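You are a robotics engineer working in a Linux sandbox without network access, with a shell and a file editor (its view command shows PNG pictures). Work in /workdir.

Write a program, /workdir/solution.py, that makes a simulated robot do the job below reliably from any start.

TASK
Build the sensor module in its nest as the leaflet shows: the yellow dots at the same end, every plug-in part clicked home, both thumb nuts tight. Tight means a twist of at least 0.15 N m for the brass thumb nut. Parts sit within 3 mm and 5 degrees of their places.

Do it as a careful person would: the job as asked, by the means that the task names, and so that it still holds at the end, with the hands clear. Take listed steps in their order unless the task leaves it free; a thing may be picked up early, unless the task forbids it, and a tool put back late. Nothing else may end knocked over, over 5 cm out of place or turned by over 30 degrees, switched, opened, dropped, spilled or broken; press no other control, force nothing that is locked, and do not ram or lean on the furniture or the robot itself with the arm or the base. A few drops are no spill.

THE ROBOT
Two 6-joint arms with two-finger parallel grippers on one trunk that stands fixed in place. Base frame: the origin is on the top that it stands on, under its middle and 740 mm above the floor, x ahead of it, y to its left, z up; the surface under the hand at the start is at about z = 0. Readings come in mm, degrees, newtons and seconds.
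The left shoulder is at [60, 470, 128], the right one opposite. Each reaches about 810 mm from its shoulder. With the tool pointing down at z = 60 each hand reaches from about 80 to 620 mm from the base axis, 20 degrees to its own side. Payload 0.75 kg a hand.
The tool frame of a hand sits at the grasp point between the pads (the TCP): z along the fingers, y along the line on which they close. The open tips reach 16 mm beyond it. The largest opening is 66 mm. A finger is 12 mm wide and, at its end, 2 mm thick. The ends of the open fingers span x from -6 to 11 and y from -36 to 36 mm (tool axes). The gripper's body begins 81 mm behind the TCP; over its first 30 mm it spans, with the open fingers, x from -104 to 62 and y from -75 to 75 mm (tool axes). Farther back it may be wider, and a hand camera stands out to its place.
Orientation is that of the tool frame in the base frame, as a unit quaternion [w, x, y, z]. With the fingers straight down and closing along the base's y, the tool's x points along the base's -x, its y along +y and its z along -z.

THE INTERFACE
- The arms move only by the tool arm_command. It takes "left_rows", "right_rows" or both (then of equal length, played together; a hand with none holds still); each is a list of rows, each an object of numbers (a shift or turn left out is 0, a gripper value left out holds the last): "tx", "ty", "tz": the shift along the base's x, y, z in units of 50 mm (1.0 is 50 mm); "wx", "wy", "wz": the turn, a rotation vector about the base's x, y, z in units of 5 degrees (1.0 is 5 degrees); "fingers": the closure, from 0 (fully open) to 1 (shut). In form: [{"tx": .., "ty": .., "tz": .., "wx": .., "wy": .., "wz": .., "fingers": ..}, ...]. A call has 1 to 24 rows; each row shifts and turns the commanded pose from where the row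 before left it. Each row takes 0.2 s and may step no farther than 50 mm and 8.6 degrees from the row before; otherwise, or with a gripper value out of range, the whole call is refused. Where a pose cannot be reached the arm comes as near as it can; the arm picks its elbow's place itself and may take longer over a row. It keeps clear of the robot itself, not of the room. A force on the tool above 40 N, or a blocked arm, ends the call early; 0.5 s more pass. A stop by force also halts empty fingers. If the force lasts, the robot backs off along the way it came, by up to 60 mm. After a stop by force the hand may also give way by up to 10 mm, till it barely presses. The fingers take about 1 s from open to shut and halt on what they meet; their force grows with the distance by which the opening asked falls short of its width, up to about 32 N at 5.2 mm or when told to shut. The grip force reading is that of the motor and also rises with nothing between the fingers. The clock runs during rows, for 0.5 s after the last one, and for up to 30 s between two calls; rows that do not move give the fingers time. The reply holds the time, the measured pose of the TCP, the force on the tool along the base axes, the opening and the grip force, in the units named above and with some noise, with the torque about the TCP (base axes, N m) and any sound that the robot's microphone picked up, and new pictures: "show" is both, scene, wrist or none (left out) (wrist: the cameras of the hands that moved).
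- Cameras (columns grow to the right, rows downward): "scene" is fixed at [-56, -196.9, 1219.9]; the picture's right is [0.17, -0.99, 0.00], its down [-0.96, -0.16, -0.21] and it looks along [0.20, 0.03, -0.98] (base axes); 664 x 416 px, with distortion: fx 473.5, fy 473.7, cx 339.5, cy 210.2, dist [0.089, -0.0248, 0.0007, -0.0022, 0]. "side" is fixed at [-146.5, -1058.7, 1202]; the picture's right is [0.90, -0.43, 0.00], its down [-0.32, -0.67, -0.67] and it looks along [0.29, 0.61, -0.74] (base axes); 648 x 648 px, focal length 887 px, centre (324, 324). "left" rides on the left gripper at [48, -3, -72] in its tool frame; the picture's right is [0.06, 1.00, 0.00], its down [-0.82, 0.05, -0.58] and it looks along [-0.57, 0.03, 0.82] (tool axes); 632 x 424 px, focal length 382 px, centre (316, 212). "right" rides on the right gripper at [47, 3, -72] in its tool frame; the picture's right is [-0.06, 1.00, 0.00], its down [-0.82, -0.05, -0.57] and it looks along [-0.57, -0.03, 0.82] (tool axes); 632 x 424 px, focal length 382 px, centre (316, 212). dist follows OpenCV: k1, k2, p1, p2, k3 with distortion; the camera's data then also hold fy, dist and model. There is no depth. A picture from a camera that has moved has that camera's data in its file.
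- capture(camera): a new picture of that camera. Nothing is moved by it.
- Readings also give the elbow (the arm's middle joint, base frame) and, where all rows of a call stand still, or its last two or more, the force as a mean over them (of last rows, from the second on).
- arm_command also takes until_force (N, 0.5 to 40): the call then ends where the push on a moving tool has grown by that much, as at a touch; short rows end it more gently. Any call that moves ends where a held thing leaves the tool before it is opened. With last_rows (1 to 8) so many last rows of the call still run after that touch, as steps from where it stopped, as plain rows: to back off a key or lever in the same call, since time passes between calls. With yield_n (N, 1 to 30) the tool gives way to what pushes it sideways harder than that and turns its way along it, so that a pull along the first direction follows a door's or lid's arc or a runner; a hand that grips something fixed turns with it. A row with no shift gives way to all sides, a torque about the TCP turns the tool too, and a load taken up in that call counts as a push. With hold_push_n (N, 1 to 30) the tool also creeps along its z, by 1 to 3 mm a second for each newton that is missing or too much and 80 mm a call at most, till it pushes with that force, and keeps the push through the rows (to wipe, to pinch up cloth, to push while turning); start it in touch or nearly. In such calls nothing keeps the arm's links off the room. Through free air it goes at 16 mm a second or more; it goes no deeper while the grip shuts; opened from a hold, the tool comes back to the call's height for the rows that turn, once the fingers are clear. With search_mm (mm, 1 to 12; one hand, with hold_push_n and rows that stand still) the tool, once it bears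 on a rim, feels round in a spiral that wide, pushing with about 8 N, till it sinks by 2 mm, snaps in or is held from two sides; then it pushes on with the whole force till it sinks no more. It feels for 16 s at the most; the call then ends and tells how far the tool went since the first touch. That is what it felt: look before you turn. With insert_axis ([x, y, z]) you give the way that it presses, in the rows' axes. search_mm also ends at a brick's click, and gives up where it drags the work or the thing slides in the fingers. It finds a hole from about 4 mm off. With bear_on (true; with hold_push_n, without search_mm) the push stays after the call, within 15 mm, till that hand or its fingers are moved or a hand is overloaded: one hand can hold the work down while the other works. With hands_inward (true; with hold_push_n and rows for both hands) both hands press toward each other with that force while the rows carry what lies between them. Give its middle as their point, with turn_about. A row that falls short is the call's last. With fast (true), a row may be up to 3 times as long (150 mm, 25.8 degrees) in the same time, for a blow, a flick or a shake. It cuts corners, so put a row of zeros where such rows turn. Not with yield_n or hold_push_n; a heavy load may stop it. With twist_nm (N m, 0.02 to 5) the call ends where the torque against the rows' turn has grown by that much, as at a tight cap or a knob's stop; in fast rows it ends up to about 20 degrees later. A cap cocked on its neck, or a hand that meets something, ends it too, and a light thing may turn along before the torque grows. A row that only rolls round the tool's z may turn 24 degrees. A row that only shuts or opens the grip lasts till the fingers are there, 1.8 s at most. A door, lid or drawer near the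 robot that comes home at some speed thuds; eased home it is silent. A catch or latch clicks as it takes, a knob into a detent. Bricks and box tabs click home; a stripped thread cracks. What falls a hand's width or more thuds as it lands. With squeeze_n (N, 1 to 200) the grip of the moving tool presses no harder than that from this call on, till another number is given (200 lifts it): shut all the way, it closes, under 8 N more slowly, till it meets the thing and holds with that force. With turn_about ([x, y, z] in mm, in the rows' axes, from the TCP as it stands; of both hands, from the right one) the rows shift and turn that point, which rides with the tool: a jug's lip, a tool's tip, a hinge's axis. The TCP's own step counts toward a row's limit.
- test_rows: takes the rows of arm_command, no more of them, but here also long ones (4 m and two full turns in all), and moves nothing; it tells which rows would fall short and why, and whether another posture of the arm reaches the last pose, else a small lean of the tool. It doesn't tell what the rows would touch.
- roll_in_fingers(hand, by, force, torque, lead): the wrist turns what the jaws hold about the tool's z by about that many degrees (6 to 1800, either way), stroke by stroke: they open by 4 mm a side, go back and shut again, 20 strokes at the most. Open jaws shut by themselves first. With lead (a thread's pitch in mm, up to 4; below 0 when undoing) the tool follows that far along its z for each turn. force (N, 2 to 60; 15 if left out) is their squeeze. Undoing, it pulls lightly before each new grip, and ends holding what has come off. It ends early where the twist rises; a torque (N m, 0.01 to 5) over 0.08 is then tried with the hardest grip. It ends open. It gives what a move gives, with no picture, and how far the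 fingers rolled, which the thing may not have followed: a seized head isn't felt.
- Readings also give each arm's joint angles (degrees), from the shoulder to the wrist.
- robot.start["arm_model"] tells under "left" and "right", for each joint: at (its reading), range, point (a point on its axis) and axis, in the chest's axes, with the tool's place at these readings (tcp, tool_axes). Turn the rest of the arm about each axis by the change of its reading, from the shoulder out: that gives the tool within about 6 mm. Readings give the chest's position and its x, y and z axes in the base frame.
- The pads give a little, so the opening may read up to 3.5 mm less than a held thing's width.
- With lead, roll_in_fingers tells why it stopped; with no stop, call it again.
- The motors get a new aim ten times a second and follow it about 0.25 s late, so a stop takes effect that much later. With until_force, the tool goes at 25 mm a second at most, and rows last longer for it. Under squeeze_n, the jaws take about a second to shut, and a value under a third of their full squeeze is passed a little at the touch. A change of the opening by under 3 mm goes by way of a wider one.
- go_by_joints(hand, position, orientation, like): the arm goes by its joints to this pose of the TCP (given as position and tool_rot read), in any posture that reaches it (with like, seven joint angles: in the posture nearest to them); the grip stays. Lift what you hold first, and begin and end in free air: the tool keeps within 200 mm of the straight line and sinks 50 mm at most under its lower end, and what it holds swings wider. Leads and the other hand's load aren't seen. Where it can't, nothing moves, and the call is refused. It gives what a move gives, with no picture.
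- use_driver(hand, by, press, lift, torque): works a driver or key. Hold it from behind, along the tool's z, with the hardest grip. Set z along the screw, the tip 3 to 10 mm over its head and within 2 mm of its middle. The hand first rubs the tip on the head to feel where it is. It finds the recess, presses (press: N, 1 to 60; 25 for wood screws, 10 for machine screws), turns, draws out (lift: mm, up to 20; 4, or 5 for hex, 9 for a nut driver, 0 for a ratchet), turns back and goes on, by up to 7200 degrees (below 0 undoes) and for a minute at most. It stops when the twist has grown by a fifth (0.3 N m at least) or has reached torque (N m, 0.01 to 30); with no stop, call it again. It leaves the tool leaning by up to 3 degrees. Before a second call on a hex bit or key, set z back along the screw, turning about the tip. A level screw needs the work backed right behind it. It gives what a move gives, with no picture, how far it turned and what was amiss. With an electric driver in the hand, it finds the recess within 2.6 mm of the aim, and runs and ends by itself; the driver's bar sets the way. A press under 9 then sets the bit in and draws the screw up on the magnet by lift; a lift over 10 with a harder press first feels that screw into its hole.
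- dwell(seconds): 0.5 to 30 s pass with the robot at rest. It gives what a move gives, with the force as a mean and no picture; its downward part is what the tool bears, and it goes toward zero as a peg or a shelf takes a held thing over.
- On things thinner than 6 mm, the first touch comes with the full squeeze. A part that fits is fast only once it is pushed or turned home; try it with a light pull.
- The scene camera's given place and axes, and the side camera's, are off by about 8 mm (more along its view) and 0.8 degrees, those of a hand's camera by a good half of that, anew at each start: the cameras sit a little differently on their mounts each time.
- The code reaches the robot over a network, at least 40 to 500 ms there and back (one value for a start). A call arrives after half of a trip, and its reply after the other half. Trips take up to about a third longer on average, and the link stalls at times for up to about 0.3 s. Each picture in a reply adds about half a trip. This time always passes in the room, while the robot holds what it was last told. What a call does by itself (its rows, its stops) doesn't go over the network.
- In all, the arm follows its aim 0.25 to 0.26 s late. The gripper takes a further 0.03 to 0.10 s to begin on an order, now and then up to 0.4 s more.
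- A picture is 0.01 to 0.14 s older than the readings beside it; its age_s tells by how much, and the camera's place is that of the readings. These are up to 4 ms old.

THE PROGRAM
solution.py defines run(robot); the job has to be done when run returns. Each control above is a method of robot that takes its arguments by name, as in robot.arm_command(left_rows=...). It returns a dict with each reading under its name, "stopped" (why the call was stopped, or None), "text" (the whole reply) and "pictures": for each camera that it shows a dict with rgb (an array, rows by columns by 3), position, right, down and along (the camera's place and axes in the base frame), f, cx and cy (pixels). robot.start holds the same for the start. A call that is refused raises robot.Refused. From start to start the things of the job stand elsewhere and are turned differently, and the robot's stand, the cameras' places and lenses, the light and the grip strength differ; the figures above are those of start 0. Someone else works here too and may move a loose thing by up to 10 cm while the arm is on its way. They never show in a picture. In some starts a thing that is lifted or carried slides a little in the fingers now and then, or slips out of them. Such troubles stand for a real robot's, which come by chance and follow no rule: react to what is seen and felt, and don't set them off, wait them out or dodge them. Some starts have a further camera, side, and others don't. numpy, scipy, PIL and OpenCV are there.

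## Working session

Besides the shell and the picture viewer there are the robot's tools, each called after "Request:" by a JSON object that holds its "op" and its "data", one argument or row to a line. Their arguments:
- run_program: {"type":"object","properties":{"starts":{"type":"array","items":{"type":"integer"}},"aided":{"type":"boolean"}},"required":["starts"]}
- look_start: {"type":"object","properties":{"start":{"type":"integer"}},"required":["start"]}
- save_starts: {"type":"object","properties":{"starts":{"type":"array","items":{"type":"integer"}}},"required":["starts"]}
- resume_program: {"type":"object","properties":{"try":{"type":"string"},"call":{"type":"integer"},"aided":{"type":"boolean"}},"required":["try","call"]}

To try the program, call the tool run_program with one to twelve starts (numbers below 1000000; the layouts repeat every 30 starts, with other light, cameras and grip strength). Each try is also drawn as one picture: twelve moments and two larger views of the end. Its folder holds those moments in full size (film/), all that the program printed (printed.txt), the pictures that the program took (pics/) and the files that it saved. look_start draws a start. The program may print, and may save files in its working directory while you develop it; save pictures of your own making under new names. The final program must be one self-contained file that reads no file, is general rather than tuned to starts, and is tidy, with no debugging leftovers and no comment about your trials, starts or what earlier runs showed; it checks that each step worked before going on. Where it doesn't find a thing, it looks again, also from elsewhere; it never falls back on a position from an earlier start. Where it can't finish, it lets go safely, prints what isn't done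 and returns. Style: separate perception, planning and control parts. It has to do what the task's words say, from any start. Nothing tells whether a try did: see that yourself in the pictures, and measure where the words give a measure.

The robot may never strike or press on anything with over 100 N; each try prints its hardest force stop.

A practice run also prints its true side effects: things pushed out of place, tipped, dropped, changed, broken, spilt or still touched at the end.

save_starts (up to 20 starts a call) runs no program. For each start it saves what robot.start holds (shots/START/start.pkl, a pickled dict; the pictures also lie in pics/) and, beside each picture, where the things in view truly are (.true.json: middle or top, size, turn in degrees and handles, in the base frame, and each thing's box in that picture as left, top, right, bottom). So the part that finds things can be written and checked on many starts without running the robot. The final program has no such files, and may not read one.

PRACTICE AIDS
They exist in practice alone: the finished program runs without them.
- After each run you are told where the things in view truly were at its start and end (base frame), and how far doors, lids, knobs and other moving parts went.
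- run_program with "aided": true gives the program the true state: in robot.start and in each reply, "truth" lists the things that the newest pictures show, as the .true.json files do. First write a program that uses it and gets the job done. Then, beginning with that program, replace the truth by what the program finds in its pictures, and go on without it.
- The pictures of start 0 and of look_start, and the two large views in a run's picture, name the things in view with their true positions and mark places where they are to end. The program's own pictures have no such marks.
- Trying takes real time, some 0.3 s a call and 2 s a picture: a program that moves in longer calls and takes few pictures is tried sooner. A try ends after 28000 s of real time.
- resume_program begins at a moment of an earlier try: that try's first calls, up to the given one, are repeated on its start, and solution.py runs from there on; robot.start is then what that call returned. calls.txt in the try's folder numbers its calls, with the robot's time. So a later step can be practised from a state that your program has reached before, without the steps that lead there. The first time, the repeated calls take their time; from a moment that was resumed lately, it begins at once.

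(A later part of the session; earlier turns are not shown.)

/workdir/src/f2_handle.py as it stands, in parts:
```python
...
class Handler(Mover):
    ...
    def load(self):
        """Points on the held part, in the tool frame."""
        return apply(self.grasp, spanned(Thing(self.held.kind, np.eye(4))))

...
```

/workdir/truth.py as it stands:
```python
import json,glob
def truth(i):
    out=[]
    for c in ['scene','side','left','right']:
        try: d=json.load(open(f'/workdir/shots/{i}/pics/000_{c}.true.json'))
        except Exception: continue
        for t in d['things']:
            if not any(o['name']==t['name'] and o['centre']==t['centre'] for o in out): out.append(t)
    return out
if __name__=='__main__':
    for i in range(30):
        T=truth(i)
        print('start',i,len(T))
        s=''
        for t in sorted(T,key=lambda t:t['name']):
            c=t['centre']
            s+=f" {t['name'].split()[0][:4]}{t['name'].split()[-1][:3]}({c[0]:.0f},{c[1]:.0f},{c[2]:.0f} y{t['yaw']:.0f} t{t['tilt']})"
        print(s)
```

```bash
cd /workdir && cat src/b2_models.py src/g_job.py
```

```text
# =============================================================================
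# Shapes: the things of the job. The module's x runs from the yellow dot to the far end
# =============================================================================

PLATE_TOP = 6.0
HOUSING_TOP = PLATE_TOP + 22.0
POST_TOP, STUD_TOP = HOUSING_TOP + 21.5, HOUSING_TOP + 19.6
POSTS = [(x, y) for x in (-83.0, 83.0) for y in (-15.0, 15.0)]
STUDS = (-132.5, 132.5)
SPACER_HEIGHT, PCB, SOCKET_TOP, NOSE = 14.0, 1.6, 8.6, 6.0
EAR, THREAD_TOP, NUT_SEAT = 3.0, HOUSING_TOP + 11.0, HOUSING_TOP + 5.0
TRAY_TOP, HOLDER_TOP = 8.0, 15.0

BLACK, SLATE, STEEL, WHITE = (40, 40, 42), (64, 64, 66), (170, 170, 172), (212, 212, 207)
HOUSING_GREY, DOT, GREEN, BRASS = (140, 152, 152), (220, 182, 36), (60, 160, 90), (170, 135, 40)
SMOKY = (115, 130, 132)
CARD_COLOURS = {"red card": (185, 50, 45), "blue card": (45, 85, 190), "yellow card": (218, 178, 36)}

# kind, place along the board, outer size and colour
SOCKETS = [("plug", -66.5, 13.8, 29.5, (40, 130, 65)), ("fuse", -47.5, 8.4, 24.7, (50, 50, 52)),
           ("fuse", -28.5, 8.4, 24.7, (50, 50, 52)), ("relay", -9.5, 15.0, 29.0, (195, 195, 190)),
           ("red card", 9.5, 8.9, 28.8, (180, 45, 42)), ("blue card", 28.5, 8.9, 28.8, (45, 85, 185)),
           ("yellow card", 47.5, 8.9, 28.8, (210, 170, 30)), ("plug", 66.5, 13.8, 29.5, (40, 130, 65))]
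# place on the tray and outer size
HOLDERS = [(0, 0, 28.8, 8.9), (0, 50, 24.7, 8.4), (0, 100, 28.8, 8.9), (0, 150, 29.5, 14.0),
           (60, 0, 24.7, 8.4), (60, 50, 29.5, 14.5), (60, 100, 29.5, 14.5), (60, 150, 28.8, 8.9)]


def plate_shape():
    pieces = [box(350, 99.5, 0, PLATE_TOP, (200, 200, 203), gloss=True)]
    for end in (-1, 1):
        pieces.append(box(11, 29.4, PLATE_TOP, PLATE_TOP + 10, BLACK, end * 154.3))
        for side in (-1, 1):
            pieces += [box(34.4, 11.7, PLATE_TOP, PLATE_TOP + 10, BLACK, end * 122.6, side * 27.8),
                       cylinder(7.5, PLATE_TOP, PLATE_TOP + 3, BLACK, end * 165.1, side * 40)]
    return Solid(pieces)


def housing_shape():
    top = HOUSING_TOP
    pieces = [box(194.4, 56.6, PLATE_TOP, top, HOUSING_GREY), box(296, 41.2, PLATE_TOP, top - 0.01, HOUSING_GREY),
              box(194.4, 56.5, top, top + 0.05, (55, 55, 55)), box(189, 51.1, top, top + 0.1, HOUSING_GREY),
              cylinder(14.7, top, top + 0.05, DOT, -111.1)]
    pieces += [cylinder(3.9, top, POST_TOP, (75, 85, 90), x, y) for x, y in POSTS]
    pieces += [cylinder(5.8, top, STUD_TOP, (70, 75, 80), x, gloss=True) for x in STUDS]
    pieces += [box(17, 17, top - 19, top - 3, STEEL, x, -37.5, gloss=True, traced=False) for x in (46, 77)]
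    return Solid(pieces)


def board_shape():
    pieces = [box(180, 45.8, 0, PCB, (40, 90, 52), gloss=True), cylinder(12.4, PCB, PCB + 0.05, DOT, -82.3)]
    pieces += [cylinder(5.2, PCB, PCB + 0.05, (90, 110, 130), x, y) for x, y in POSTS]
    return Solid(pieces + [box(length, width, PCB, SOCKET_TOP, colour, x) for _, x, length, width, colour in SOCKETS])


def hood_pieces():
    return [box(194.2, 57.4, 0, 53.6, SMOKY, gloss=True), box(191.4, 54.6, 53.6, 55, SMOKY, gloss=True),
            *(box(22.6, 16.3, 55, 55.05, WHITE, x) for x in (-81.9, 81.9))]


def cover_shape():
    ears = box(296.5, 40.3, 0, EAR, (108, 128, 142), gloss=True)
    return Solid(hood_pieces() + [ears] + [cylinder(7.5, EAR, EAR + 0.05, BENCH, x) for x in STUDS])


def module_shape():
    """The housing with the cover on it."""
    pieces = [box(194.2, 56.6, PLATE_TOP, HOUSING_TOP, SMOKY), box(296.3, 40.8, PLATE_TOP, HOUSING_TOP + EAR, SMOKY)]
    pieces += [cylinder(5.6, HOUSING_TOP, STUD_TOP, (200, 200, 205), x) for x in STUDS]
    return Solid(pieces + moved(hood_pieces(), Z * HOUSING_TOP))


def tray_shape():
    pieces = [box(209, 218.6, 0, TRAY_TOP, SLATE, 74.7, 75.3)]
    pieces += [cylinder(3.5, TRAY_TOP, 16, BLACK, 112, y) for y in (0, 50, 100, 150)]
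    return Solid(pieces + [box(length, width, TRAY_TOP, HOLDER_TOP, SLATE, x, y) for x, y, length, width in HOLDERS])


def card_shape(colour):
    pieces = [box(6.7, 27.7, 25, 31, colour), box(3, 27.7, 6.5, 25, colour), box(3, 23, 0, 6.5, DOT, gloss=True)]
    for side in (-1, 1):
        pieces += [box(1.4, 10.3, 10.5, 20.7, BLACK, side * 2.2, side * 5.7),
                   box(1.8, 6.4, 12.4, 18.8, STEEL, side * 2.4, side * -7.2, gloss=True, traced=False)]
    return Solid(pieces)


def plug_shape():
    pieces = [box(13, 28, NOSE, 23, GREEN), box(7.2, 23.4, 0, NOSE, GREEN)]
    for y in (-9.6, -3.2, 3.2, 9.6):
        pieces += [cylinder(4.4, 23, 23.05, STEEL, 0, y, gloss=True), box(13.1, 4, 10, 15, (45, 50, 48), 0, y)]
    return Solid(pieces)


def leaflet_shape():
    return Solid([box(15, 420, 0, 26 * step + 26, WHITE, 15 * step + 7.5) for step in range(10)]
                 + [box(40, 420, 0, 260, WHITE, 170)])


def bored(pieces, diameter, height, colour):
    return Solid(pieces + [cylinder(diameter, z - 0.05, z + 0.05, colour) for z in (0, height)])


SHAPES = {
    "plate": plate_shape(), "housing": housing_shape(), "nest": Solid(plate_shape().pieces + housing_shape().pieces),
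    "board": board_shape(), "cover": cover_shape(), "module": module_shape(), "tray": tray_shape(),
    "plug": plug_shape(),
    "relay": Solid([box(13.9, 28, 9, 31, WHITE), box(13.9, 28, NOSE, 9, BLACK), box(8, 22.6, 0, NOSE, BLACK)]),
    "fuse": Solid([box(8.7, 26, NOSE, 25, (205, 115, 35))]
                  + [box(2, 6.2, 0, NOSE, STEEL, 0, y, gloss=True) for y in (-6.1, 6.1)]
                  + [box(2.3, 2.3, 25, 25.05, STEEL, 0, y, gloss=True) for y in (-6.1, 6.1)]),
    "nut": bored([cylinder(23.6, 6.5, 14.8, BRASS, gloss=True), cylinder(14, 0, 6.5, BRASS, gloss=True),
                  cylinder(21, 14.8, 16, BRASS, gloss=True, traced=False)], 6.6, 16, (30, 20, 10)),
    "spacer": bored([cylinder(12, 0, SPACER_HEIGHT, WHITE)], 4.5, SPACER_HEIGHT, (50, 55, 60)),
    "leaflet": leaflet_shape(),
    "mast": Solid([cylinder(102, 0, 45, (150, 152, 155))] + [cylinder(size, 0, top, BLACK, traced=False)
                                                            for size, top in ((90, 60), (70, 100), (44, 1200))]),
    "arm base": Solid([cylinder(222, 0, 6, BLACK), cylinder(136, 0, 160, BLACK), box(130, 100, 0, 65, BLACK, -130)]),
    **{kind: card_shape(colour) for kind, colour in CARD_COLOURS.items()},
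}


@dataclass(eq=False)
class Thing:
    kind: str
    frame: np.ndarray
    doubt: float = 0.0
    seen_from: float = np.inf
    light: float = 1.0
    solid: Solid = None

    def __post_init__(self):
        self.solid = self.solid or SHAPES[self.kind]

    @property
    def middle(self):
        return apply(self.frame, self.solid.middle)

    @property
    def corners(self):
        return apply(self.frame, self.solid.corners)

    def at(self, frame):
        return replace(self, frame=frame)

    def distance(self, points):
        return self.solid.distance(apply(inverse(self.frame), np.reshape(points, (-1, 3))))

    def covers(self, point):
        """Whether a point lies within the thing's outline, as seen along its own z."""
        local = apply(inverse(self.frame), point)[:2]
        return bool(((local > self.solid.low[:2]) & (local < self.solid.high[:2])).all())
# =============================================================================
# The job
# =============================================================================

class Job(Fitter):
    def __init__(self, robot):
        super().__init__(robot)
        self.steps = leaflet_steps()

    def plan(self, thing, takes, seat, straight=True):
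        terrain = self.terrain(thing)
        goal = self.bench.built_in(seat.on).frame @ seat.frame
        return plan_move(self.arms, thing.kind, takes, goal, terrain, free_spots(self.bench, terrain), straight)

    def bring(self, thing, seat, failed):
        """Brings a part to its seat, by way of the bench where it must be grasped anew."""
        for _ in range(4):
            takes = holds(self.arms, thing, self.terrain(thing))
            for key, hold in takes.items():
                hold.cost += 4.0 * sum(key[:2] == other[:2] and abs(wrapped(key[2] - other[2])) < 7 for other in failed)
            move = self.plan(thing, takes, seat)
            if move.final and seat.kind in HIDING:
                self.hover(move.give.arm, shifted(move.give.tool, Z * HIDING[seat.kind]), opening=OPEN, rest=1, look=True)
                move.goal = self.sight(move.give.arm.shot(), seat)
            failed.append(move.take.key)
            self.take(thing, move.take)
            failed.pop()
            if move.final:
                return self.install(move, seat)
            thing = self.put_down(move)
        raise Setback(f"the {thing.kind} doesn't come to rest as planned")

    def recover(self, seat):
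        """Leaves the working hand empty and free; a part that it still holds goes back on the bench."""
        for last_resort in (False, False, True):
            with contextlib.suppress(Setback, self.robot.Refused):
                self.free_hand()
                if self.held is not None and last_resort:
                    self.set_down()
                elif self.held is not None:
                    self.put_down(self.plan(self.held, {self.hold.key: self.hold}, seat, straight=False), checked=False)
                return
        raise LookupError("the hand can't be freed")

    def fill(self, seat):
        """Does one step of the leaflet, trying again after setbacks."""
        failed, awkward = [], []
        for _ in range(10):
            self.active.heard = ""
            try:
                thing = self.find(seat.kind, awkward)
                awkward.append(thing.middle)
                return self.bring(thing, seat, failed)
            except (Setback, self.robot.Refused) as setback:
                print(f"{seat.kind}: {setback}")
                if seat.on == "board" and "snap" in self.active.heard:
                    self.count_in(thing, seat)
                    return self.recover(seat)
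                self.recover(seat)
        raise LookupError(f"the {seat.kind} can't be put in")

    def fasten(self, seat):
        """Tightens a nut that is on its stud, trying again after setbacks."""
        for _ in range(5):
            try:
                return self.tighten(seat)
            except (Setback, self.robot.Refused) as setback:
                print(f"nut: {setback}")
                self.recover(seat)
        raise LookupError("the nut can't be tightened")

    def build(self):
        self.survey()
        while self.steps:
            self.fill(self.steps[0])
            if self.steps[0].kind == "nut":
                self.fasten(self.steps[0])
            self.steps.pop(0)

    def finish(self):
        """Takes the hands clear of the work."""
        with contextlib.suppress(Setback, self.robot.Refused):
            self.free_hand()
            if self.held is not None:
                self.set_down()
            self.fly(self.active, stance(self.active, *PARKED), opening=OPEN)


def run(robot):
    job = Job(robot)
    try:
        job.build()
    except (LookupError, Setback) as trouble:
        print(f"Stopped: {trouble}. Not done: {', '.join(seat.kind for seat in job.steps)}.")
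    job.finish()
```

```bash
cd /workdir && python3 - <<'P'
import json,glob,numpy as np
from truth import truth
# find wrist pictures in which the leaflet is seen largest
best=[]
for d in ['runs/037_start105','runs/037_start103','runs/037_start108','runs/037_start112']:
    for f in sorted(glob.glob(d+'/pics/*_left.json')+glob.glob(d+'/pics/*_right.json')):
        j=json.load(open(f))
        if not best: print({k:(v if not isinstance(v,list) or len(v)<5 else '...') for k,v in j.items()})
        best.append(f)
print(len(best))
P
ls pics | head; ls shots/0 shots/0/pics
```

```text
{'position': [316.9, 203.5, 294.7], 'right': [-0.0579, 0.9982, 0.0073], 'down': [0.8213, 0.0434, 0.5689], 'along': [0.5675, 0.0389, -0.8224], 'f': 382.5, 'cx': 316.0, 'cy': 212.0, 'age_s': 0.04}
616
a.png
b.png
scenes0.png
scenes12.png
scenes18.png
scenes24.png
scenes6.png
shots/0:
pics
start.pkl

shots/0/pics:
000_left.json
000_left.png
000_left.true.json
000_right.json
000_right.png
000_right.true.json
000_scene.json
000_scene.png
000_scene.true.json
000_side.json
000_side.png
000_side.true.json
```

```bash
cd /workdir && python3 - <<'P'
import json,glob,numpy as np
from PIL import Image
rows=[]
for d in sorted(glob.glob('runs/037_start*')):
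    for f in sorted(glob.glob(d+'/pics/*_left.json')+glob.glob(d+'/pics/*_right.json')):
        j=json.load(open(f))
        a=np.array(j['along']);p=np.array(j['position'])
        if a[0]>0.55 and p[0]>250:
            im=np.asarray(Image.open(f[:-5]+'.png').convert('RGB').resize((158,106))).astype(int)
            w=((im.min(2)>130)&(im[...,0]>=im[...,2]+8)).mean()
            rows.append((w,f))
rows.sort(reverse=True)
print(rows[:6])
ims=[Image.open(f[:-5]+'.png').convert('RGB') for w,f in rows[:4]]
M=Image.new('RGB',(1264,848))
for i,im in enumerate(ims): M.paste(im,((i%2)*632,(i//2)*424))
M.save('/tmp/leaf.png')
im=Image.open('start0/pics/000_scene.png');print(im.size)
P
```

```text
[(np.float64(0.20390494387389538), 'runs/037_start108/pics/000_right.json'), (np.float64(0.1891569142584189), 'runs/037_start105/pics/000_right.json'), (np.float64(0.05564843563410556), 'runs/037_start108/pics/275_left.json'), (np.float64(0.04460234057797946), 'runs/037_start108/pics/268_left.json'), (np.float64(0.041616909481729164), 'runs/037_start108/pics/000_left.json'), (np.float64(0.03666109386195367), 'runs/037_start114/pics/307_left.json')]
(664, 416)
```

View /tmp/leaf.png

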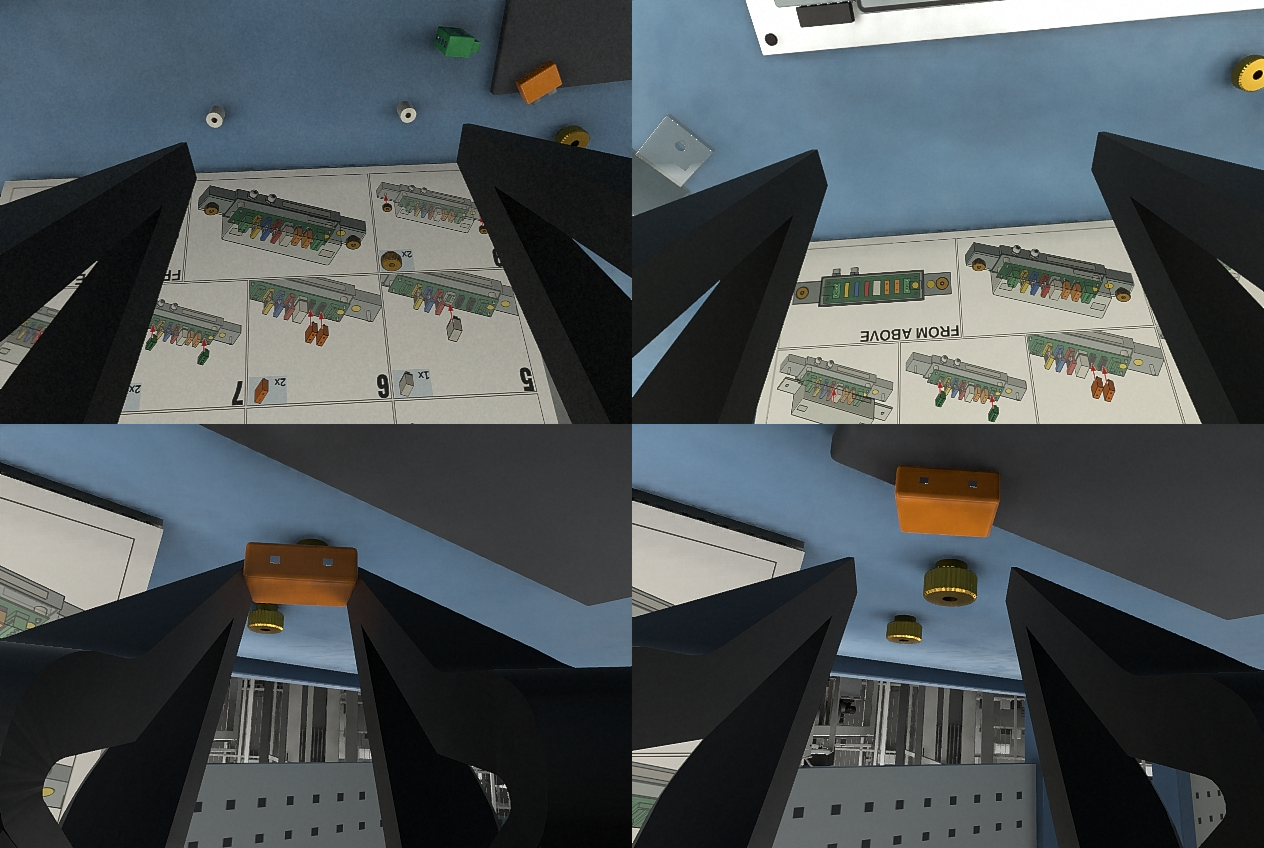

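```bash
cd /workdir && cat dev/exp_w2.py; python3 - <<'P'
from truth import truth
t=truth(2)
for x in (t if isinstance(t,list) else t.items()): print(x)
P
grep -v '^#' runs/030_start2/log.txt 2>/dev/null | tail -40 | cut -c1-220; ls -d runs/*_start2 runs/*_start32 runs/*_start62 runs/*_start92
```

```text
_run=run
def run(robot):
    S=int(os.getcwd().split('start')[-1])
    if S%30!=2: return _run(robot)
    m=Job(Tap(robot));JOB[0]=m;m.survey()
    t=m.inspect(min(m.bench.of_kind('spacer'),key=lambda t:norm(t.middle-[239,208,16])));arm=m.arms[0]
    def report(tag):
        T=m.robot.last.get('truth',[]);print(tag,arm.tool[:3,3].round(1),'w',arm.width,m.robot.last['left_contact_force'],[(x['name'][:3],x['centre'],x['tilt'],x['yaw'],x['foot_top_z']) for x in T if norm(np.array(x['centre'][:2])-[240,205])<20])
    tool=pose(t.middle*[1,1,0]+Z*(8+8.6),tool_down(-90))@pose(-PAD)
    m.hover(arm,shifted(tool,Z*25),opening=26,rest=1,look=True)
    f=refit(arm.shot().view(),t,m.bench.without(t));tool=shifted(tool,(t.at(f.frame).middle-t.middle)*[1,1,0])
    top=shifted(tool,Z*11.3)
    try:
        m.reach(arm,shifted(top,Z*6));arm.grip(5.0,look=True);m.reach(arm,shifted(top,Z*2));report('above')
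        for F in (2,5,9,13,17,22,28,34):
            arm.trace([(shifted(top,-Z*1),F)]*2,rest=20,look=True);report(f'press {F}')
        arm.travel([arm.solve(shifted(tool,Z*40))],stride=6,rest=1,look=True);report('lift')
    except Setback as e: print(e)
{'name': 'circuit board', 'centre': [47.0, -293.0, 5.0], 'size': [180.0, 46.0, 9.0], 'yaw': 24.0, 'tilt': 0, 'foot_top_z': [0.0, 9.0], 'box': [444, 191, 505, 251]}
{'name': 'clear cover', 'centre': [374.0, -397.0, 28.0], 'size': [296.0, 58.0, 55.0], 'yaw': -93.0, 'tilt': 0, 'foot_top_z': [0.0, 55.0], 'box': [412, 72, 518, 120]}
{'name': 'spacer', 'centre': [71.0, 68.0, 7.0], 'size': [12.0, 11.0, 14.0], 'yaw': 140.0, 'tilt': 0, 'foot_top_z': [0.0, 14.0]}
{'name': 'spacer', 'centre': [239.0, 208.0, 16.0], 'size': [12.0, 11.0, 14.0], 'yaw': 0.0, 'tilt': 1, 'foot_top_z': [9.0, 23.0], 'box': [272, 213, 277, 218]}
{'name': 'spacer', 'centre': [231.0, 113.0, 6.0], 'size': [12.0, 11.0, 14.0], 'yaw': 3.0, 'tilt': 90, 'foot_top_z': [-2.0, 14.0], 'box': [307, 204, 312, 209]}
{'name': 'spacer', 'centre': [166.0, 231.0, 7.0], 'size': [12.0, 11.0, 14.0], 'yaw': 40.0, 'tilt': 0, 'foot_top_z': [0.0, 14.0], 'box': [273, 241, 279, 246]}
{'name': 'terminal plug', 'centre': [367.0, 289.0, 20.0], 'size': [13.0, 28.0, 23.0], 'yaw': 148.0, 'tilt': 0, 'foot_top_z': [8.0, 31.0], 'box': [225, 177, 237, 185]}
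{'name': 'blade fuse', 'centre': [331.0, 408.0, 5.0], 'size': [9.0, 26.0, 25.0], 'yaw': -10.0, 'tilt': 90, 'foot_top_z': [0.0, 9.0], 'box': [188, 204, 200, 214]}
{'name': 'blade fuse', 'centre': [365.0, -1.0, 5.0], 'size': [9.0, 26.0, 25.0], 'yaw': 73.0, 'tilt': 90, 'foot_top_z': [0.0, 9.0], 'box': [327, 144, 337, 154]}
{'name': 'relay', 'centre': [181.0, 383.0, 16.0], 'size': [14.0, 28.0, 31.0], 'yaw': 19.0, 'tilt': 0, 'foot_top_z': [0.0, 31.0], 'box': [211, 252, 225, 264]}
{'name': 'red sensor card', 'centre': [240.0, 155.0, 25.0], 'size': [7.0, 28.0, 31.0], 'yaw': -90.0, 'tilt': 0, 'foot_top_z': [9.0, 40.0], 'box': [290, 201, 295, 213]}
{'name': 'blue sensor card', 'centre': [300.0, 305.0, 25.0], 'size': [7.0, 28.0, 31.0], 'yaw': -90.0, 'tilt': 0, 'foot_top_z': [9.0, 40.0], 'box': [228, 200, 235, 211]}
{'name': 'yellow sensor card', 'centre': [240.0, 255.0, 25.0], 'size': [7.0, 28.0, 31.0], 'yaw': -90.0, 'tilt': 0, 'foot_top_z': [9.0, 40.0], 'box': [254, 214, 260, 225]}
{'name': 'terminal plug', 'centre': [355.0, 224.0, 20.0], 'size': [13.0, 28.0, 23.0], 'yaw': -169.0, 'tilt': 0, 'foot_top_z': [8.0, 31.0], 'box': [249, 172, 262, 182]}
{'name': 'brass thumb nut', 'centre': [482.0, 275.0, 8.0], 'size': [24.0, 24.0, 16.0], 'yaw': 168.0, 'tilt': 0, 'foot_top_z': [0.0, 16.0], 'box': [220, 138, 229, 147]}
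{'name': 'brass thumb nut', 'centre': [394.0, 234.0, 16.0], 'size': [24.0, 24.0, 16.0], 'yaw': 113.0, 'tilt': 0, 'foot_top_z': [8.0, 24.0], 'box': [243, 161, 253, 171]}
  fit inspect tray sup0.58 n582 [-0.7 -0.6 -1.3 -0.3  0.2  0.1] v001_inspect_tray.jpg
  inspected spacer ('[235.9 205.3   8.1] tilt0.0 yaw-0.0', 0.1) was [237. 206.  15.] v002_inspect_spacer.jpg
  TRUE [239.0, 208.0, 16.0] tilt 1 yaw 0.0 [9.0, 23.0]
  fit refit spacer sup0.81 n78 [ 1.7  0.8  0.4 -0.1 -0.2 -0. ] v003_refit_spacer.jpg
     miss [-0.11 -1.69  0.53 -0.11 -0.18  0.15]
     miss [ 0.5   0.98 -0.58  0.08  0.04 -0.09]
     miss [ 0.07  0.68 -0.53  0.02  0.07 -0.1 ]
     miss [-0.38 -0.5   0.2  -0.21 -0.28  0.09]
     miss [-0.37  1.2  -0.15  0.    0.18 -0.07]
     miss [ 0.01  0.91 -0.93  0.09  0.23 -0.06]
     miss [238.03 201.93  38.97 127.07 127.2    0.08] H
     miss [237.93 201.95  38.96 127.09 127.15   0.32] H
     miss [237.82 201.94  38.85 126.97 127.2    0.2 ] H
     miss [237.92 201.91  38.85 127.09 127.33   0.26] H
     miss [237.85 201.94  38.56 126.92 127.23   0.04] H
     miss [237.84 201.95  38.45 126.99 127.29   0.07] H
     miss [237.77 202.38  38.32 126.97 127.37  -0.15] H
     miss [237.53 202.51  38.02 127.26 127.06   0.24] H
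runs/012_start2
runs/015_start2
runs/025_start2
runs/026_start2
runs/026_start32
runs/026_start62
runs/026_start92
runs/030_start2
```

```bash
cd /workdir && cat src/e1_arm.py src/f2_handle.py
```

```text
# =============================================================================
# Control: one arm
# =============================================================================

ROW_KEYS, ROW_UNITS = ("tx", "ty", "tz", "wx", "wy", "wz"), np.array([50.0, 50, 50, 5, 5, 5])
STILL = {"tx": 0.0}


def fingers_row(opening):
    return {"fingers": 1 - min(opening, OPEN) / OPEN}


def rotation_of(quaternion):
    return Rotation.from_quat(np.roll(quaternion, -1)).as_matrix()


class Arm:
    """Moves an arm by its true joint angles, making up for its sag and its joints' friction."""

    SAG = np.array([0, -0.16, -0.095, -0.8, -0.8, 0])
    SAG_BASE = np.array([0, -0.27, 0, 0, 0, 0])
    FRICTION = np.array([0.15, 0.3, 0.35, 0.13, 0.18, 0.15])
    FRICTION_UNDER_LOAD = np.array([0, 0.11, 0, 0, 0, 0])
    STIFFNESS = np.array([0.75, 4.6, 4.0, 0.18, 0.65, 0.18])

    def __init__(self, robot, side):
        self.robot, self.side = robot, side
        self.kinematics = Kinematics(robot.start, side)
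        self.offsets, self.bias = np.zeros(6), np.zeros(6)
        self.command, self.gain, self.heard = None, np.ones(3, np.float32), ""
        self.take(robot.start)
        self.given_mount = self.mount = inverse(self.read_pose()) @ camera_frame(self.reply["pictures"][side])

    def take(self, reply):
        """Keeps a reply's readings; the tool's place is read more finely than the joints are."""
        self.reply, self.width = reply, reply[self.side + "_width"]
        joints = np.array(reply[self.side + "_joint angles"])[JOINTS]
        levers = self.kinematics.jacobian(joints)[:3]
        miss = reply[self.side + "_position"] - self.kinematics.forward(joints)[:3, 3]
        self.reading = joints + levers.T @ np.linalg.solve(levers @ levers.T + 3 * np.eye(3), miss)

    def read_pose(self):
        return pose(self.reply[self.side + "_position"], rotation_of(self.reply[self.side + "_tool_rot"]))

    @property
    def joints(self):
        return self.reading + self.offsets

    @property
    def tool(self):
        return self.kinematics.forward(self.joints)

    def solve(self, tool):
        joints = self.kinematics.solve(tool, reserve=0.0)
        if joints is None:
            raise Setback(f"the {self.side} arm can't reach {tool[:3, 3].round()}")
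        return joints

    def shot(self):
        """The newest picture of the hand's camera."""
        if self.side not in (self.reply.get("pictures") or {}):
            self.play([STILL], look=True)
        return Shot(self, self.reply["pictures"][self.side], self.reading, self.width)

    def anchor(self):
        """Gives the arm a commanded pose that is known here; the hand must be in free air."""
        command = self.aim(self.joints, 0)
        target = self.kinematics.forward(command)
        orientation = np.roll(Rotation.from_matrix(target[:3, :3]).as_quat(), 1)
        self.take(self.robot.go_by_joints(hand=self.side, position=target[:3, 3].tolist(),
                                          orientation=orientation.tolist(), like=self.reply[self.side + "_joint angles"]))
        self.command, self.bias = command, np.zeros(6)

    def aim(self, joints, ways, force=None):
        """The command that brings the joints there, moving the given ways and exerting a force."""
        weight = self.kinematics.weight(joints)
        command = joints - self.offsets + self.bias + self.SAG_BASE + self.SAG * weight
        if force is not None:
            torques = np.degrees(self.kinematics.jacobian(joints)[:3].T @ force) / 1000
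            command = command + torques / self.STIFFNESS
        return command + ways * (self.FRICTION + self.FRICTION_UNDER_LOAD * np.abs(weight))

    def rows_to(self, commands, stride):
        rows, last = [], self.command
        for command in commands:
            for count in itertools.count(1):
                frames = [self.kinematics.forward(joints) for joints in np.linspace(last, command, count + 1)]
                steps = [difference(after, before) for before, after in zip(frames, frames[1:])]
                if all(norm(step[:3]) <= stride and norm(step[3:]) <= 8.4 for step in steps):
                    break
            rows += [dict(zip(ROW_KEYS, (step / ROW_UNITS).tolist())) for step in steps]
            last = command
        return rows

    def play(self, rows, look=False, **options):
        """Plays rows and notes what is heard meanwhile."""
        for first in range(0, len(rows), 24):
            show = "wrist" if look and first + 24 >= len(rows) else "none"
            self.take(self.robot.arm_command(**{self.side + "_rows": rows[first:first + 24]}, show=show, **options))
            self.heard += "".join(line for line in self.reply["text"].splitlines() if line.startswith("heard"))
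            if self.reply["stopped"] or "out of reach" in self.reply["text"]:
                self.command = None
                raise Setback(f"the {self.side} arm stopped: {self.reply['stopped'] or 'out of reach'}")

    def send(self, commands, opening=None, stride=48.0, rest=0, **options):
        rows = self.rows_to(commands, stride) + [STILL] * rest
        if opening is not None:
            rows[0] = {**rows[0], **fingers_row(opening)}
        self.command = commands[-1]
        self.play(rows, **options)

    def travel(self, path, **options):
        """Follows a path of joint angles."""
        self.bias = np.zeros(6)
        ways = np.sign(np.diff([self.joints, *path], axis=0))
        self.send([self.aim(joints, way) for joints, way in zip(path, ways)], **options)

    def step(self, target, force=None, free=True, **options):
        """A short, exact move: joints that are there already get their command midway in their friction."""
        joints = self.solve(target)
        ways = np.sign(joints - self.joints) * (np.abs(joints - self.joints) > 0.03)
        middle = (self.joints + joints) / 2
        self.send([self.aim(middle, ways, force), self.aim(joints, ways, force)], **options)
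        self.bias += 0.5 * free * np.abs(ways) * (joints - self.joints).clip(-0.8, 0.8)

    def trace(self, stations, **options):
        """Leads the tool through poses, a row for each, pressing down with the force given for each."""
        path = [self.joints] + [self.solve(tool) for tool, _ in stations]
        ways, commands = np.zeros(6), []
        for before, joints, (_, force) in zip(path, path[1:], stations):
            ways = np.where(np.abs(joints - before) > 0.03, np.sign(joints - before), ways)
            commands.append(self.aim(joints, ways, -Z * force))
        self.send(commands, **options)

    def roll_rows(self, angle, stride=23.5):
        """Rows that turn the hand about its own axis and nothing else."""
        count = int(abs(angle) / stride) + 1
        axis = self.kinematics.forward(self.reading if self.command is None else self.command)[:3, 2]
        if self.command is not None:
            self.command = self.command + np.r_[np.zeros(5), angle * self.kinematics.signs[5]]
        return [dict(zip(ROW_KEYS[3:], (axis * angle / count / ROW_UNITS[3:]).tolist()))] * count

    def rewind_rows(self, tool, angle):
        """Rows that roll the hand to an angle from a pose; they centre it there anew if its command is known."""
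        if self.command is None:
            return self.roll_rows(wrapped(heading(self.tool[:3, 0]) - heading(tool[:3, 0])) + angle)
        joints = self.solve(tool)
        command = self.aim(joints, 0.5 * np.sign(joints - self.joints))
        roll, command[5] = (command[5] - self.command[5]) * self.kinematics.signs[5], self.command[5]
        rows, self.command = self.rows_to([command], 48.0), command
        return rows + self.roll_rows(roll + angle)

    def wring(self, angle, torque):
        """Turns the hand slowly about its own axis; tells whether the torque against it grew by so much."""
        try:
            self.play(self.roll_rows(angle, 6.0), twist_nm=torque)
        except Setback:
            if "torque grew" not in self.reply["text"]:
                raise
            return True
        return False

    def grip(self, opening, **options):
        self.play([fingers_row(opening)], **options)
# =============================================================================
# Control: taking parts, carrying them and putting them down
# =============================================================================

class Handler(Mover):
    """Handles one part at a time; `grasp` is the pose of the held part in the tool frame."""

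    def __init__(self, robot):
        super().__init__(robot)
        self.held = self.hold = self.grasp = self.imprint = None

    def reach(self, arm, target, tolerance=0.4, tries=3):
        """Steps to a pose, so many times, and a few more while the miss is wide; tells if the way down was free."""
        for attempt in range(1, tries + 4):
            arm.step(target)
            miss = difference(target, arm.tool)
            if attempt > 1 and miss[2] < -3.5:
                return False
            if max(norm(miss[:3] * [1, 1, 0.4]), norm(miss[3:]) / 1.5) < tolerance * (1 if attempt < tries else 2.5):
                break
        return True

    def take(self, thing, hold):
        """Grips a thing and lifts it."""
        arm, way = hold.arm, rising(hold.tool)
        tips = apply(hold.tool, finger_points(hold.width, hold.opening))[:, 2].min()
        top = apply(thing.frame, GRIPS[thing.kind][0][2])[2] + 5 if thing.kind in LARGE else thing.corners[:, 2].max()
        height = max(top, tips + 10) + 10 + 10 * (thing.kind == "cover") - tips
        self.hover(arm, shifted(hold.tool, way * height), opening=hold.opening, rest=1, look=True)
        fit = refit(arm.shot().view(), thing, self.bench.without(thing))
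        if fit.support < 0.3:
            raise Setback(f"the {thing.kind} isn't where it was seen")
        if thing.kind != "cover" or norm(thing.at(fit.frame).middle - thing.middle) > 4:
            frame = nearest_likeness(thing.kind, fit.frame, thing.frame)
            hold, thing.frame = replace(hold, tool=frame @ inverse(thing.frame) @ hold.tool), frame
        tool = settled(hold.tool, hold.width, self.terrain(thing))
        self.reach(arm, shifted(tool, way * (height - 6)), 0.8, 2)
        if not self.reach(arm, tool, 0.7, 2):
            raise Setback(f"the fingers don't get down to the {thing.kind}")
        arm.grip(0.0, look=True)
        if not hold.width - 4.5 < arm.width < hold.width + 2:
            raise Setback(f"the fingers closed to {arm.width:.0f} mm on the {thing.kind}")
        self.held, self.hold, self.grasp = thing, hold, pinched(thing.kind, hold, inverse(arm.tool) @ thing.frame)
        self.bench.loose.remove(thing)
        thing.frame, thing.light = arm.tool @ self.grasp, 1.0 if thing.kind in LARGE else 0.65
        self.imprint = None if thing.kind in LARGE else Imprint(arm.shot(), thing)
        arm.travel([arm.solve(shifted(tool, way * 30))], stride=12, rest=1, look=True)
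        self.check_grasp(arm.shot(), refine=True)

    def still_holding(self):
        return self.hold.arm.width > self.hold.width - 4.5

    def check_grasp(self, shot, refine=False):
        """Measures how the part sits in the fingers."""
        thing, tool = self.held, shot.tool
        motion, likeness = self.imprint.follow(shot) if self.imprint else (np.eye(4), 1.0)
        thing.frame, seen = tool @ motion @ self.grasp, likeness > 0.2
        if refine or not self.imprint:
            fit = fit_in_hand(shot, thing, self.bench.things)
            thing.frame, seen = fit.frame, seen and fit.support > (0.12 if self.imprint else 0.2)
        if not seen or not self.still_holding():
            raise Setback(f"the {thing.kind} has slipped")
        self.grasp, self.imprint = inverse(tool) @ thing.frame, self.imprint and Imprint(shot, thing)

    def tool_for(self, goal, like):
        """The tool's pose, near a planned one, that gives the held part a pose."""
        return nearest_likeness(self.held.kind, goal, like @ self.grasp) @ inverse(self.grasp)

    def load(self):
        """Points on the held part, in the tool frame."""
        return apply(self.grasp, spanned(Thing(self.held.kind, np.eye(4))))

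    def carry(self, arm, tool):
        """Takes the held part to a pose of the tool and looks."""
        self.hover(arm, tool, self.load(), rest=1, look=True)
        return arm.shot()

    def lift_off(self, arm, opening):
        """Opens the fingers, lifts them off and looks."""
        arm.grip(opening)
        arm.travel([arm.solve(shifted(arm.tool, rising(arm.tool) * 28))], stride=12, rest=1, look=True)

    def let_go(self, arm, opening):
        """Leaves the held thing where it is, as a loose one."""
        thing, self.held = self.held, None
        thing.frame, thing.light = arm.tool @ self.grasp, 1.0
        self.bench.loose.append(thing)
        self.lift_off(arm, opening)
        return thing

    def tool_on_bench(self, move):
        """The tool's pose that rests the held part on the bench, as nearly in the planned way as the hand can."""
        planned, wanted = move.give.tool, self.tool_for(move.goal, move.give.tool)
        step = difference(wanted, planned)
        tool = stepped(planned, step * min(15 / (norm(step[3:]) + 1e-6), 1))
        lowest = min(apply(tool, self.load())[:, 2].min(),
                     apply(tool, finger_points(move.give.width, move.give.opening))[:, 2].min() - 0.5)
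        return shifted(tool, -Z * lowest)

    def put_down(self, move, checked=True):
        """Stands the held part on the bench."""
        arm = move.give.arm
        shot = self.carry(arm, shifted(self.tool_on_bench(move), Z * 22))
        if checked:
            self.check_grasp(shot)
        tool = self.tool_on_bench(move)
        self.reach(arm, shifted(tool, Z * 4), 0.8, 2)
        arm.step(shifted(tool, -Z * 1.5), free=False)
        thing = self.let_go(arm, move.give.opening)
        thing.frame = nearest_likeness(thing.kind, move.goal, thing.frame)
        return thing

    def set_down(self):
        """Lowers the held part onto whatever is under it, and lets go."""
        arm = self.active
        points = apply(arm.tool, np.vstack([self.load(), finger_points(arm.width, self.hold.opening)]))
        drop = max((points[:, 2] - self.terrain().heights(points)[0]).min(), 0)
        arm.travel([arm.solve(shifted(arm.tool, -Z * drop * share)) for share in (0.5, 1)], stride=12)
        self.let_go(arm, self.hold.opening)

    def free_hand(self):
        """After a setback: lets go of what isn't held properly, notes what has fallen, and lifts the hand."""
        arm = self.active
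        if self.held is not None and not self.still_holding():
            thing, self.held = self.held, None
            place = apply(arm.tool @ self.grasp, thing.solid.middle)
            thing.frame, thing.light = shifted(thing.frame, (place - thing.middle) * [1, 1, 0]), 1.0
            thing.frame = shifted(thing.frame, -Z * thing.corners[:, 2].min())
            self.bench.loose.append(thing)
        if self.held is None and arm.width < OPEN - 5:
            arm.grip(arm.width + 8)
        if arm.command is None:
            with contextlib.suppress(Setback):
                arm.play([{"tz": 0.3}] * int(np.clip((150 - arm.tool[2, 3]) / 15, 1, 5)))
            arm.anchor()
```

```bash
cd /workdir && grep -E "^(above|press|lift)" runs/030_start2/printed.txt runs/030_start2/log.txt | cut -c1-260; tail -5 runs/030_start2/printed.txt | cut -c1-300; ls runs/030_start2 | head -20; for d in 026_start2 026_start32 026_start62 026_start92; do echo == $d; head -c 1500 runs/$d/printed.txt; done; ls dev
```

```text
runs/030_start2/printed.txt:above [237.6 203.2  40.1] w 6.1 [-5.1, 10.9, 0.7] [('spa', [239.0, 208.0, 16.0], 1, 0.0, [9.0, 23.0])]
runs/030_start2/printed.txt:press 2 [238.  201.9  39. ] w 6.1 [1.8, -2.0, 11.9] [('spa', [239.0, 208.0, 16.0], 1, 0.0, [9.0, 23.0])]
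runs/030_start2/printed.txt:press 5 [237.9 201.9  39. ] w 6.1 [2.7, -0.8, 14.8] [('spa', [239.0, 208.0, 16.0], 1, 0.0, [9.0, 23.0])]
runs/030_start2/printed.txt:press 9 [237.8 201.9  38.8] w 6.1 [2.6, -2.7, 18.0] [('spa', [239.0, 208.0, 16.0], 1, 0.0, [9.0, 23.0])]
runs/030_start2/printed.txt:press 13 [237.9 201.9  38.8] w 6.1 [-3.3, 6.3, 12.5] [('spa', [239.0, 208.0, 16.0], 1, 0.0, [9.0, 23.0])]
runs/030_start2/printed.txt:press 17 [237.9 201.9  38.6] w 6.1 [5.1, -7.7, 24.8] [('spa', [239.0, 208.0, 16.0], 1, 0.0, [9.0, 23.0])]
runs/030_start2/printed.txt:press 22 [237.8 201.9  38.4] w 6.1 [-2.5, 2.4, 21.6] [('spa', [239.0, 208.0, 16.0], 1, 0.0, [8.0, 23.0])]
runs/030_start2/printed.txt:press 28 [237.8 202.4  38.3] w 6.1 [3.3, -7.4, 30.8] [('spa', [239.0, 209.0, 15.0], 1, 0.0, [8.0, 22.0])]
runs/030_start2/printed.txt:press 34 [237.5 202.5  38. ] w 6.1 [3.4, -2.4, 34.4] [('spa', [238.0, 209.0, 15.0], 1, 0.0, [8.0, 22.0])]
runs/030_start2/printed.txt:lift [236.3 203.5  66.8] w 6.1 [-1.8, 1.4, -10.5] [('spa', [238.0, 209.0, 15.0], 1, -1.0, [8.0, 22.0])]
press 17 [237.9 201.9  38.6] w 6.1 [5.1, -7.7, 24.8] [('spa', [239.0, 208.0, 16.0], 1, 0.0, [9.0, 23.0])]
press 22 [237.8 201.9  38.4] w 6.1 [-2.5, 2.4, 21.6] [('spa', [239.0, 208.0, 16.0], 1, 0.0, [8.0, 23.0])]
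press 28 [237.8 202.4  38.3] w 6.1 [3.3, -7.4, 30.8] [('spa', [239.0, 209.0, 15.0], 1, 0.0, [8.0, 22.0])]
press 34 [237.5 202.5  38. ] w 6.1 [3.4, -2.4, 34.4] [('spa', [238.0, 209.0, 15.0], 1, 0.0, [8.0, 22.0])]
lift [236.3 203.5  66.8] w 6.1 [-1.8, 1.4, -10.5] [('spa', [238.0, 209.0, 15.0], 1, -1.0, [8.0, 22.0])]
calls.txt
film
film.png
log.txt
pics
printed.txt
shots
solution.py
v001_inspect_tray.jpg
v002_inspect_spacer.jpg
v003_refit_spacer.jpg
== 026_start2
0 closed [237.2 201.3  31.3] w 10.9 [('spa', [239.0, 209.0, 16.0], 1, 0.0), ('red', [240.0, 155.0, 25.0], 0, -90.0)]
0 twist 45 2 [239.  203.8  31.2] w 10.6 [('spa', [239.0, 209.0, 16.0], 1, 0.0), ('red', [240.0, 155.0, 25.0], 0, -90.0)]
0 twist -45 4 [235.1 203.7  31.1] w 10.6 [('spa', [239.0, 209.0, 16.0], 1, 0.0), ('red', [240.0, 155.0, 25.0], 0, -90.0)]
0 twist 45 6 [237.2 206.   31.6] w 10.6 [('spa', [238.0, 210.0, 16.0], 1, 0.0), ('red', [238.0, 156.0, 25.0], 0, -90.0)]
0 twist -45 8 [232.6 204.4  32.1] w 10.6 [('spa', [238.0, 211.0, 16.0], 1, -1.0), ('red', [238.0, 157.0, 25.0], 0, -91.0)]
0 twist 0 10 [234.1 205.2  33.4] w 10.9 [('spa', [235.0, 213.0, 17.0], 1, -1.0), ('red', [235.0, 160.0, 25.0], 0, -91.0)]
0 lift [235.4 204.   43.7] w 10.9 [('spa', [237.0, 212.0, 27.0], 3, -1.0), ('red', [237.0, 158.0, 35.0], 3, -91.0)]
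== 026_start32
1 closed [236.4 201.3  31.1] w 10.9 [('spa', [238.0, 208.0, 16.0], 1, 0.0), ('red', [239.0, 155.0, 25.0], 0, -90.0)]
1 rock 12 2 [239.2 202.5  32.3] w 11.5 [('spa', [239.0, 210.0, 16.0], 1, 0.0), ('red', [239.0, 156.0, 25.0], 0, -90.0)]
1 rock -12 3 [233.8 202.2  32.2] w 11.8 [('spa', [239.0, 210.0, 16.0], 1, 0.0), ('red', [239.0, 156.0, 25.0], 0, -90.0)]
1 rock 24 5 [243.2 205.2  33.2] w 12.3 [('spa', [239.0, 213.0, 16.0], 2, -1.0), ('red', [239.0, 159.0, 25.0], 0, -91.0)]
1 rock -24 7 [233.  209.3  33.2] w 12.6 [('spa', [241.0, 217.0, 16.0], 1, -2.0), ('red', [240.0, 163.0, 25.0], 0, -91.0)]
1 rock 0 10 [235.3 206.3  38.7] w 10.6 [('spa', [237.0, 214.0, 18.0], 1, -1.0), ('red', [237.0, 160.0, 26.0], 1, -91.0)]
1 lift [234.8 206.5  45. ] w 10.6 [('spa', [237.0, 214.0, 24.0], 3, -1.0), ('red', [237.0, 160.0, 32.0], 3, -91.0)]
== 026_start62
2 closed [241.  205.6  28.3] w 12.9 [('spa', [239.0, 209.0, 16.0], 1, 0.0), ('red', [240.0, 156.0, 25.0], 0, -90.0)]
2 rock 12 2 [241.5 208.8  28.6] w 13.0 [('spa', [239.0, 209.0, 16.0], 1, 0.0), ('red', [240.0, 156.0, 25.0], 0, -90.0)]
2 rock -12 3 [239.9 204.   33.2] w 14.1 [('spa', [238.0, 210.0, 20.0], 2, -1.0), ('red', [238.0, 156.0, 26.0], 2, -91.0)]
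2 rock 24 5 [239.8 213.   30.5] w 13.3 [('spa', [238.0, 210.0, 16.0], 2, 0.0), ('red', [239.0, 156.0, 25.0], 0, -90.0)]
2 rock -24 7 [240.7 200.   36.5] w 12.3 [('spa', [240.0, 208.0, 20.0], 1, -1.0), ('red', [241.0, 154.0, 28.0], 1, -91.0)]
2 rock 0 10 [241.3 204.5  37. ] w 10.7 [('spa', [241.0, 207.0, 16.0], 1, -1.0), ('red', [242.0, 153.0, 25.0], 0, -91.0)]
2 lift [241.2 208.   45.3] w 10.7 [('spa', [241.0, 210.0, 24.0], 2, -1.0), ('red', [241.0, 156.0, 32.0], 3, -91.0)]
== 026_start92
3 closed [238.4 201.   31.4] w 10.9 [('spa', [239.0, 208.0, 16.0], 1, 0.0), ('red', [240.0, 155.0, 25.0], 0, -90.0)]
press at [268.32 127.2    8.  ] [238.31 151.19   0.  ] 0.017274044246366305
the right arm stopped: stopped in row 1 (right hand): the force on the tool passed its limit at 47 N (the readings are from after the stop) (hand on the other arm); the commanded pose is now the measured one
__pycache__
an1.py
an2.py
board.pkl
bundle.py
cal.pkl
cfg.py
ctl0.py
data.py
drive.py
exp_a.py
exp_b.py
exp_cal.py
exp_ctl.py
exp_data.py
exp_e.py
exp_noise.py
exp_nut.py
exp_self.py
exp_survey.py
exp_sweep.py
exp_w.py
exp_w2.py
harness.py
ins.py
kin0.py
large.pkl
lg.py
lib.py
nest.pkl
off.py
pr.py
rec.py
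rect.py
resume.txt
sb.py
spy.py
sum.py
sv.py
sw.pkl
sw.py
t1.py
t10.py
t11.py
t12.py
t13.py
t14.py
t15.py
t16.py
t17.py
t18.py
t19.py
t2.py
t20.py
t3.py
t4.py
t40.py
t41.py
t42.py
t43.py
t44.py
t45.py
t46.py
t47.py
t48.py
t49.py
t5.py
t50.py
t51.py
t52.py
t53.py
t54.py
t55.py
t56.py
t6.py
t60.py
t61.py
t62.py
t63.py
t64.py
t7.py
t70.py
t71.py
t72.py
t73.py
t74.py
t75.py
t76.py
t77.py
t78.py
t79.py
t8.py
t80.py
t81.py
t82.py
t83.py
t84.py
t85.py
t86.py
t87.py
t88.py
t89.py
t9.py
t90.py
tray.pkl
```

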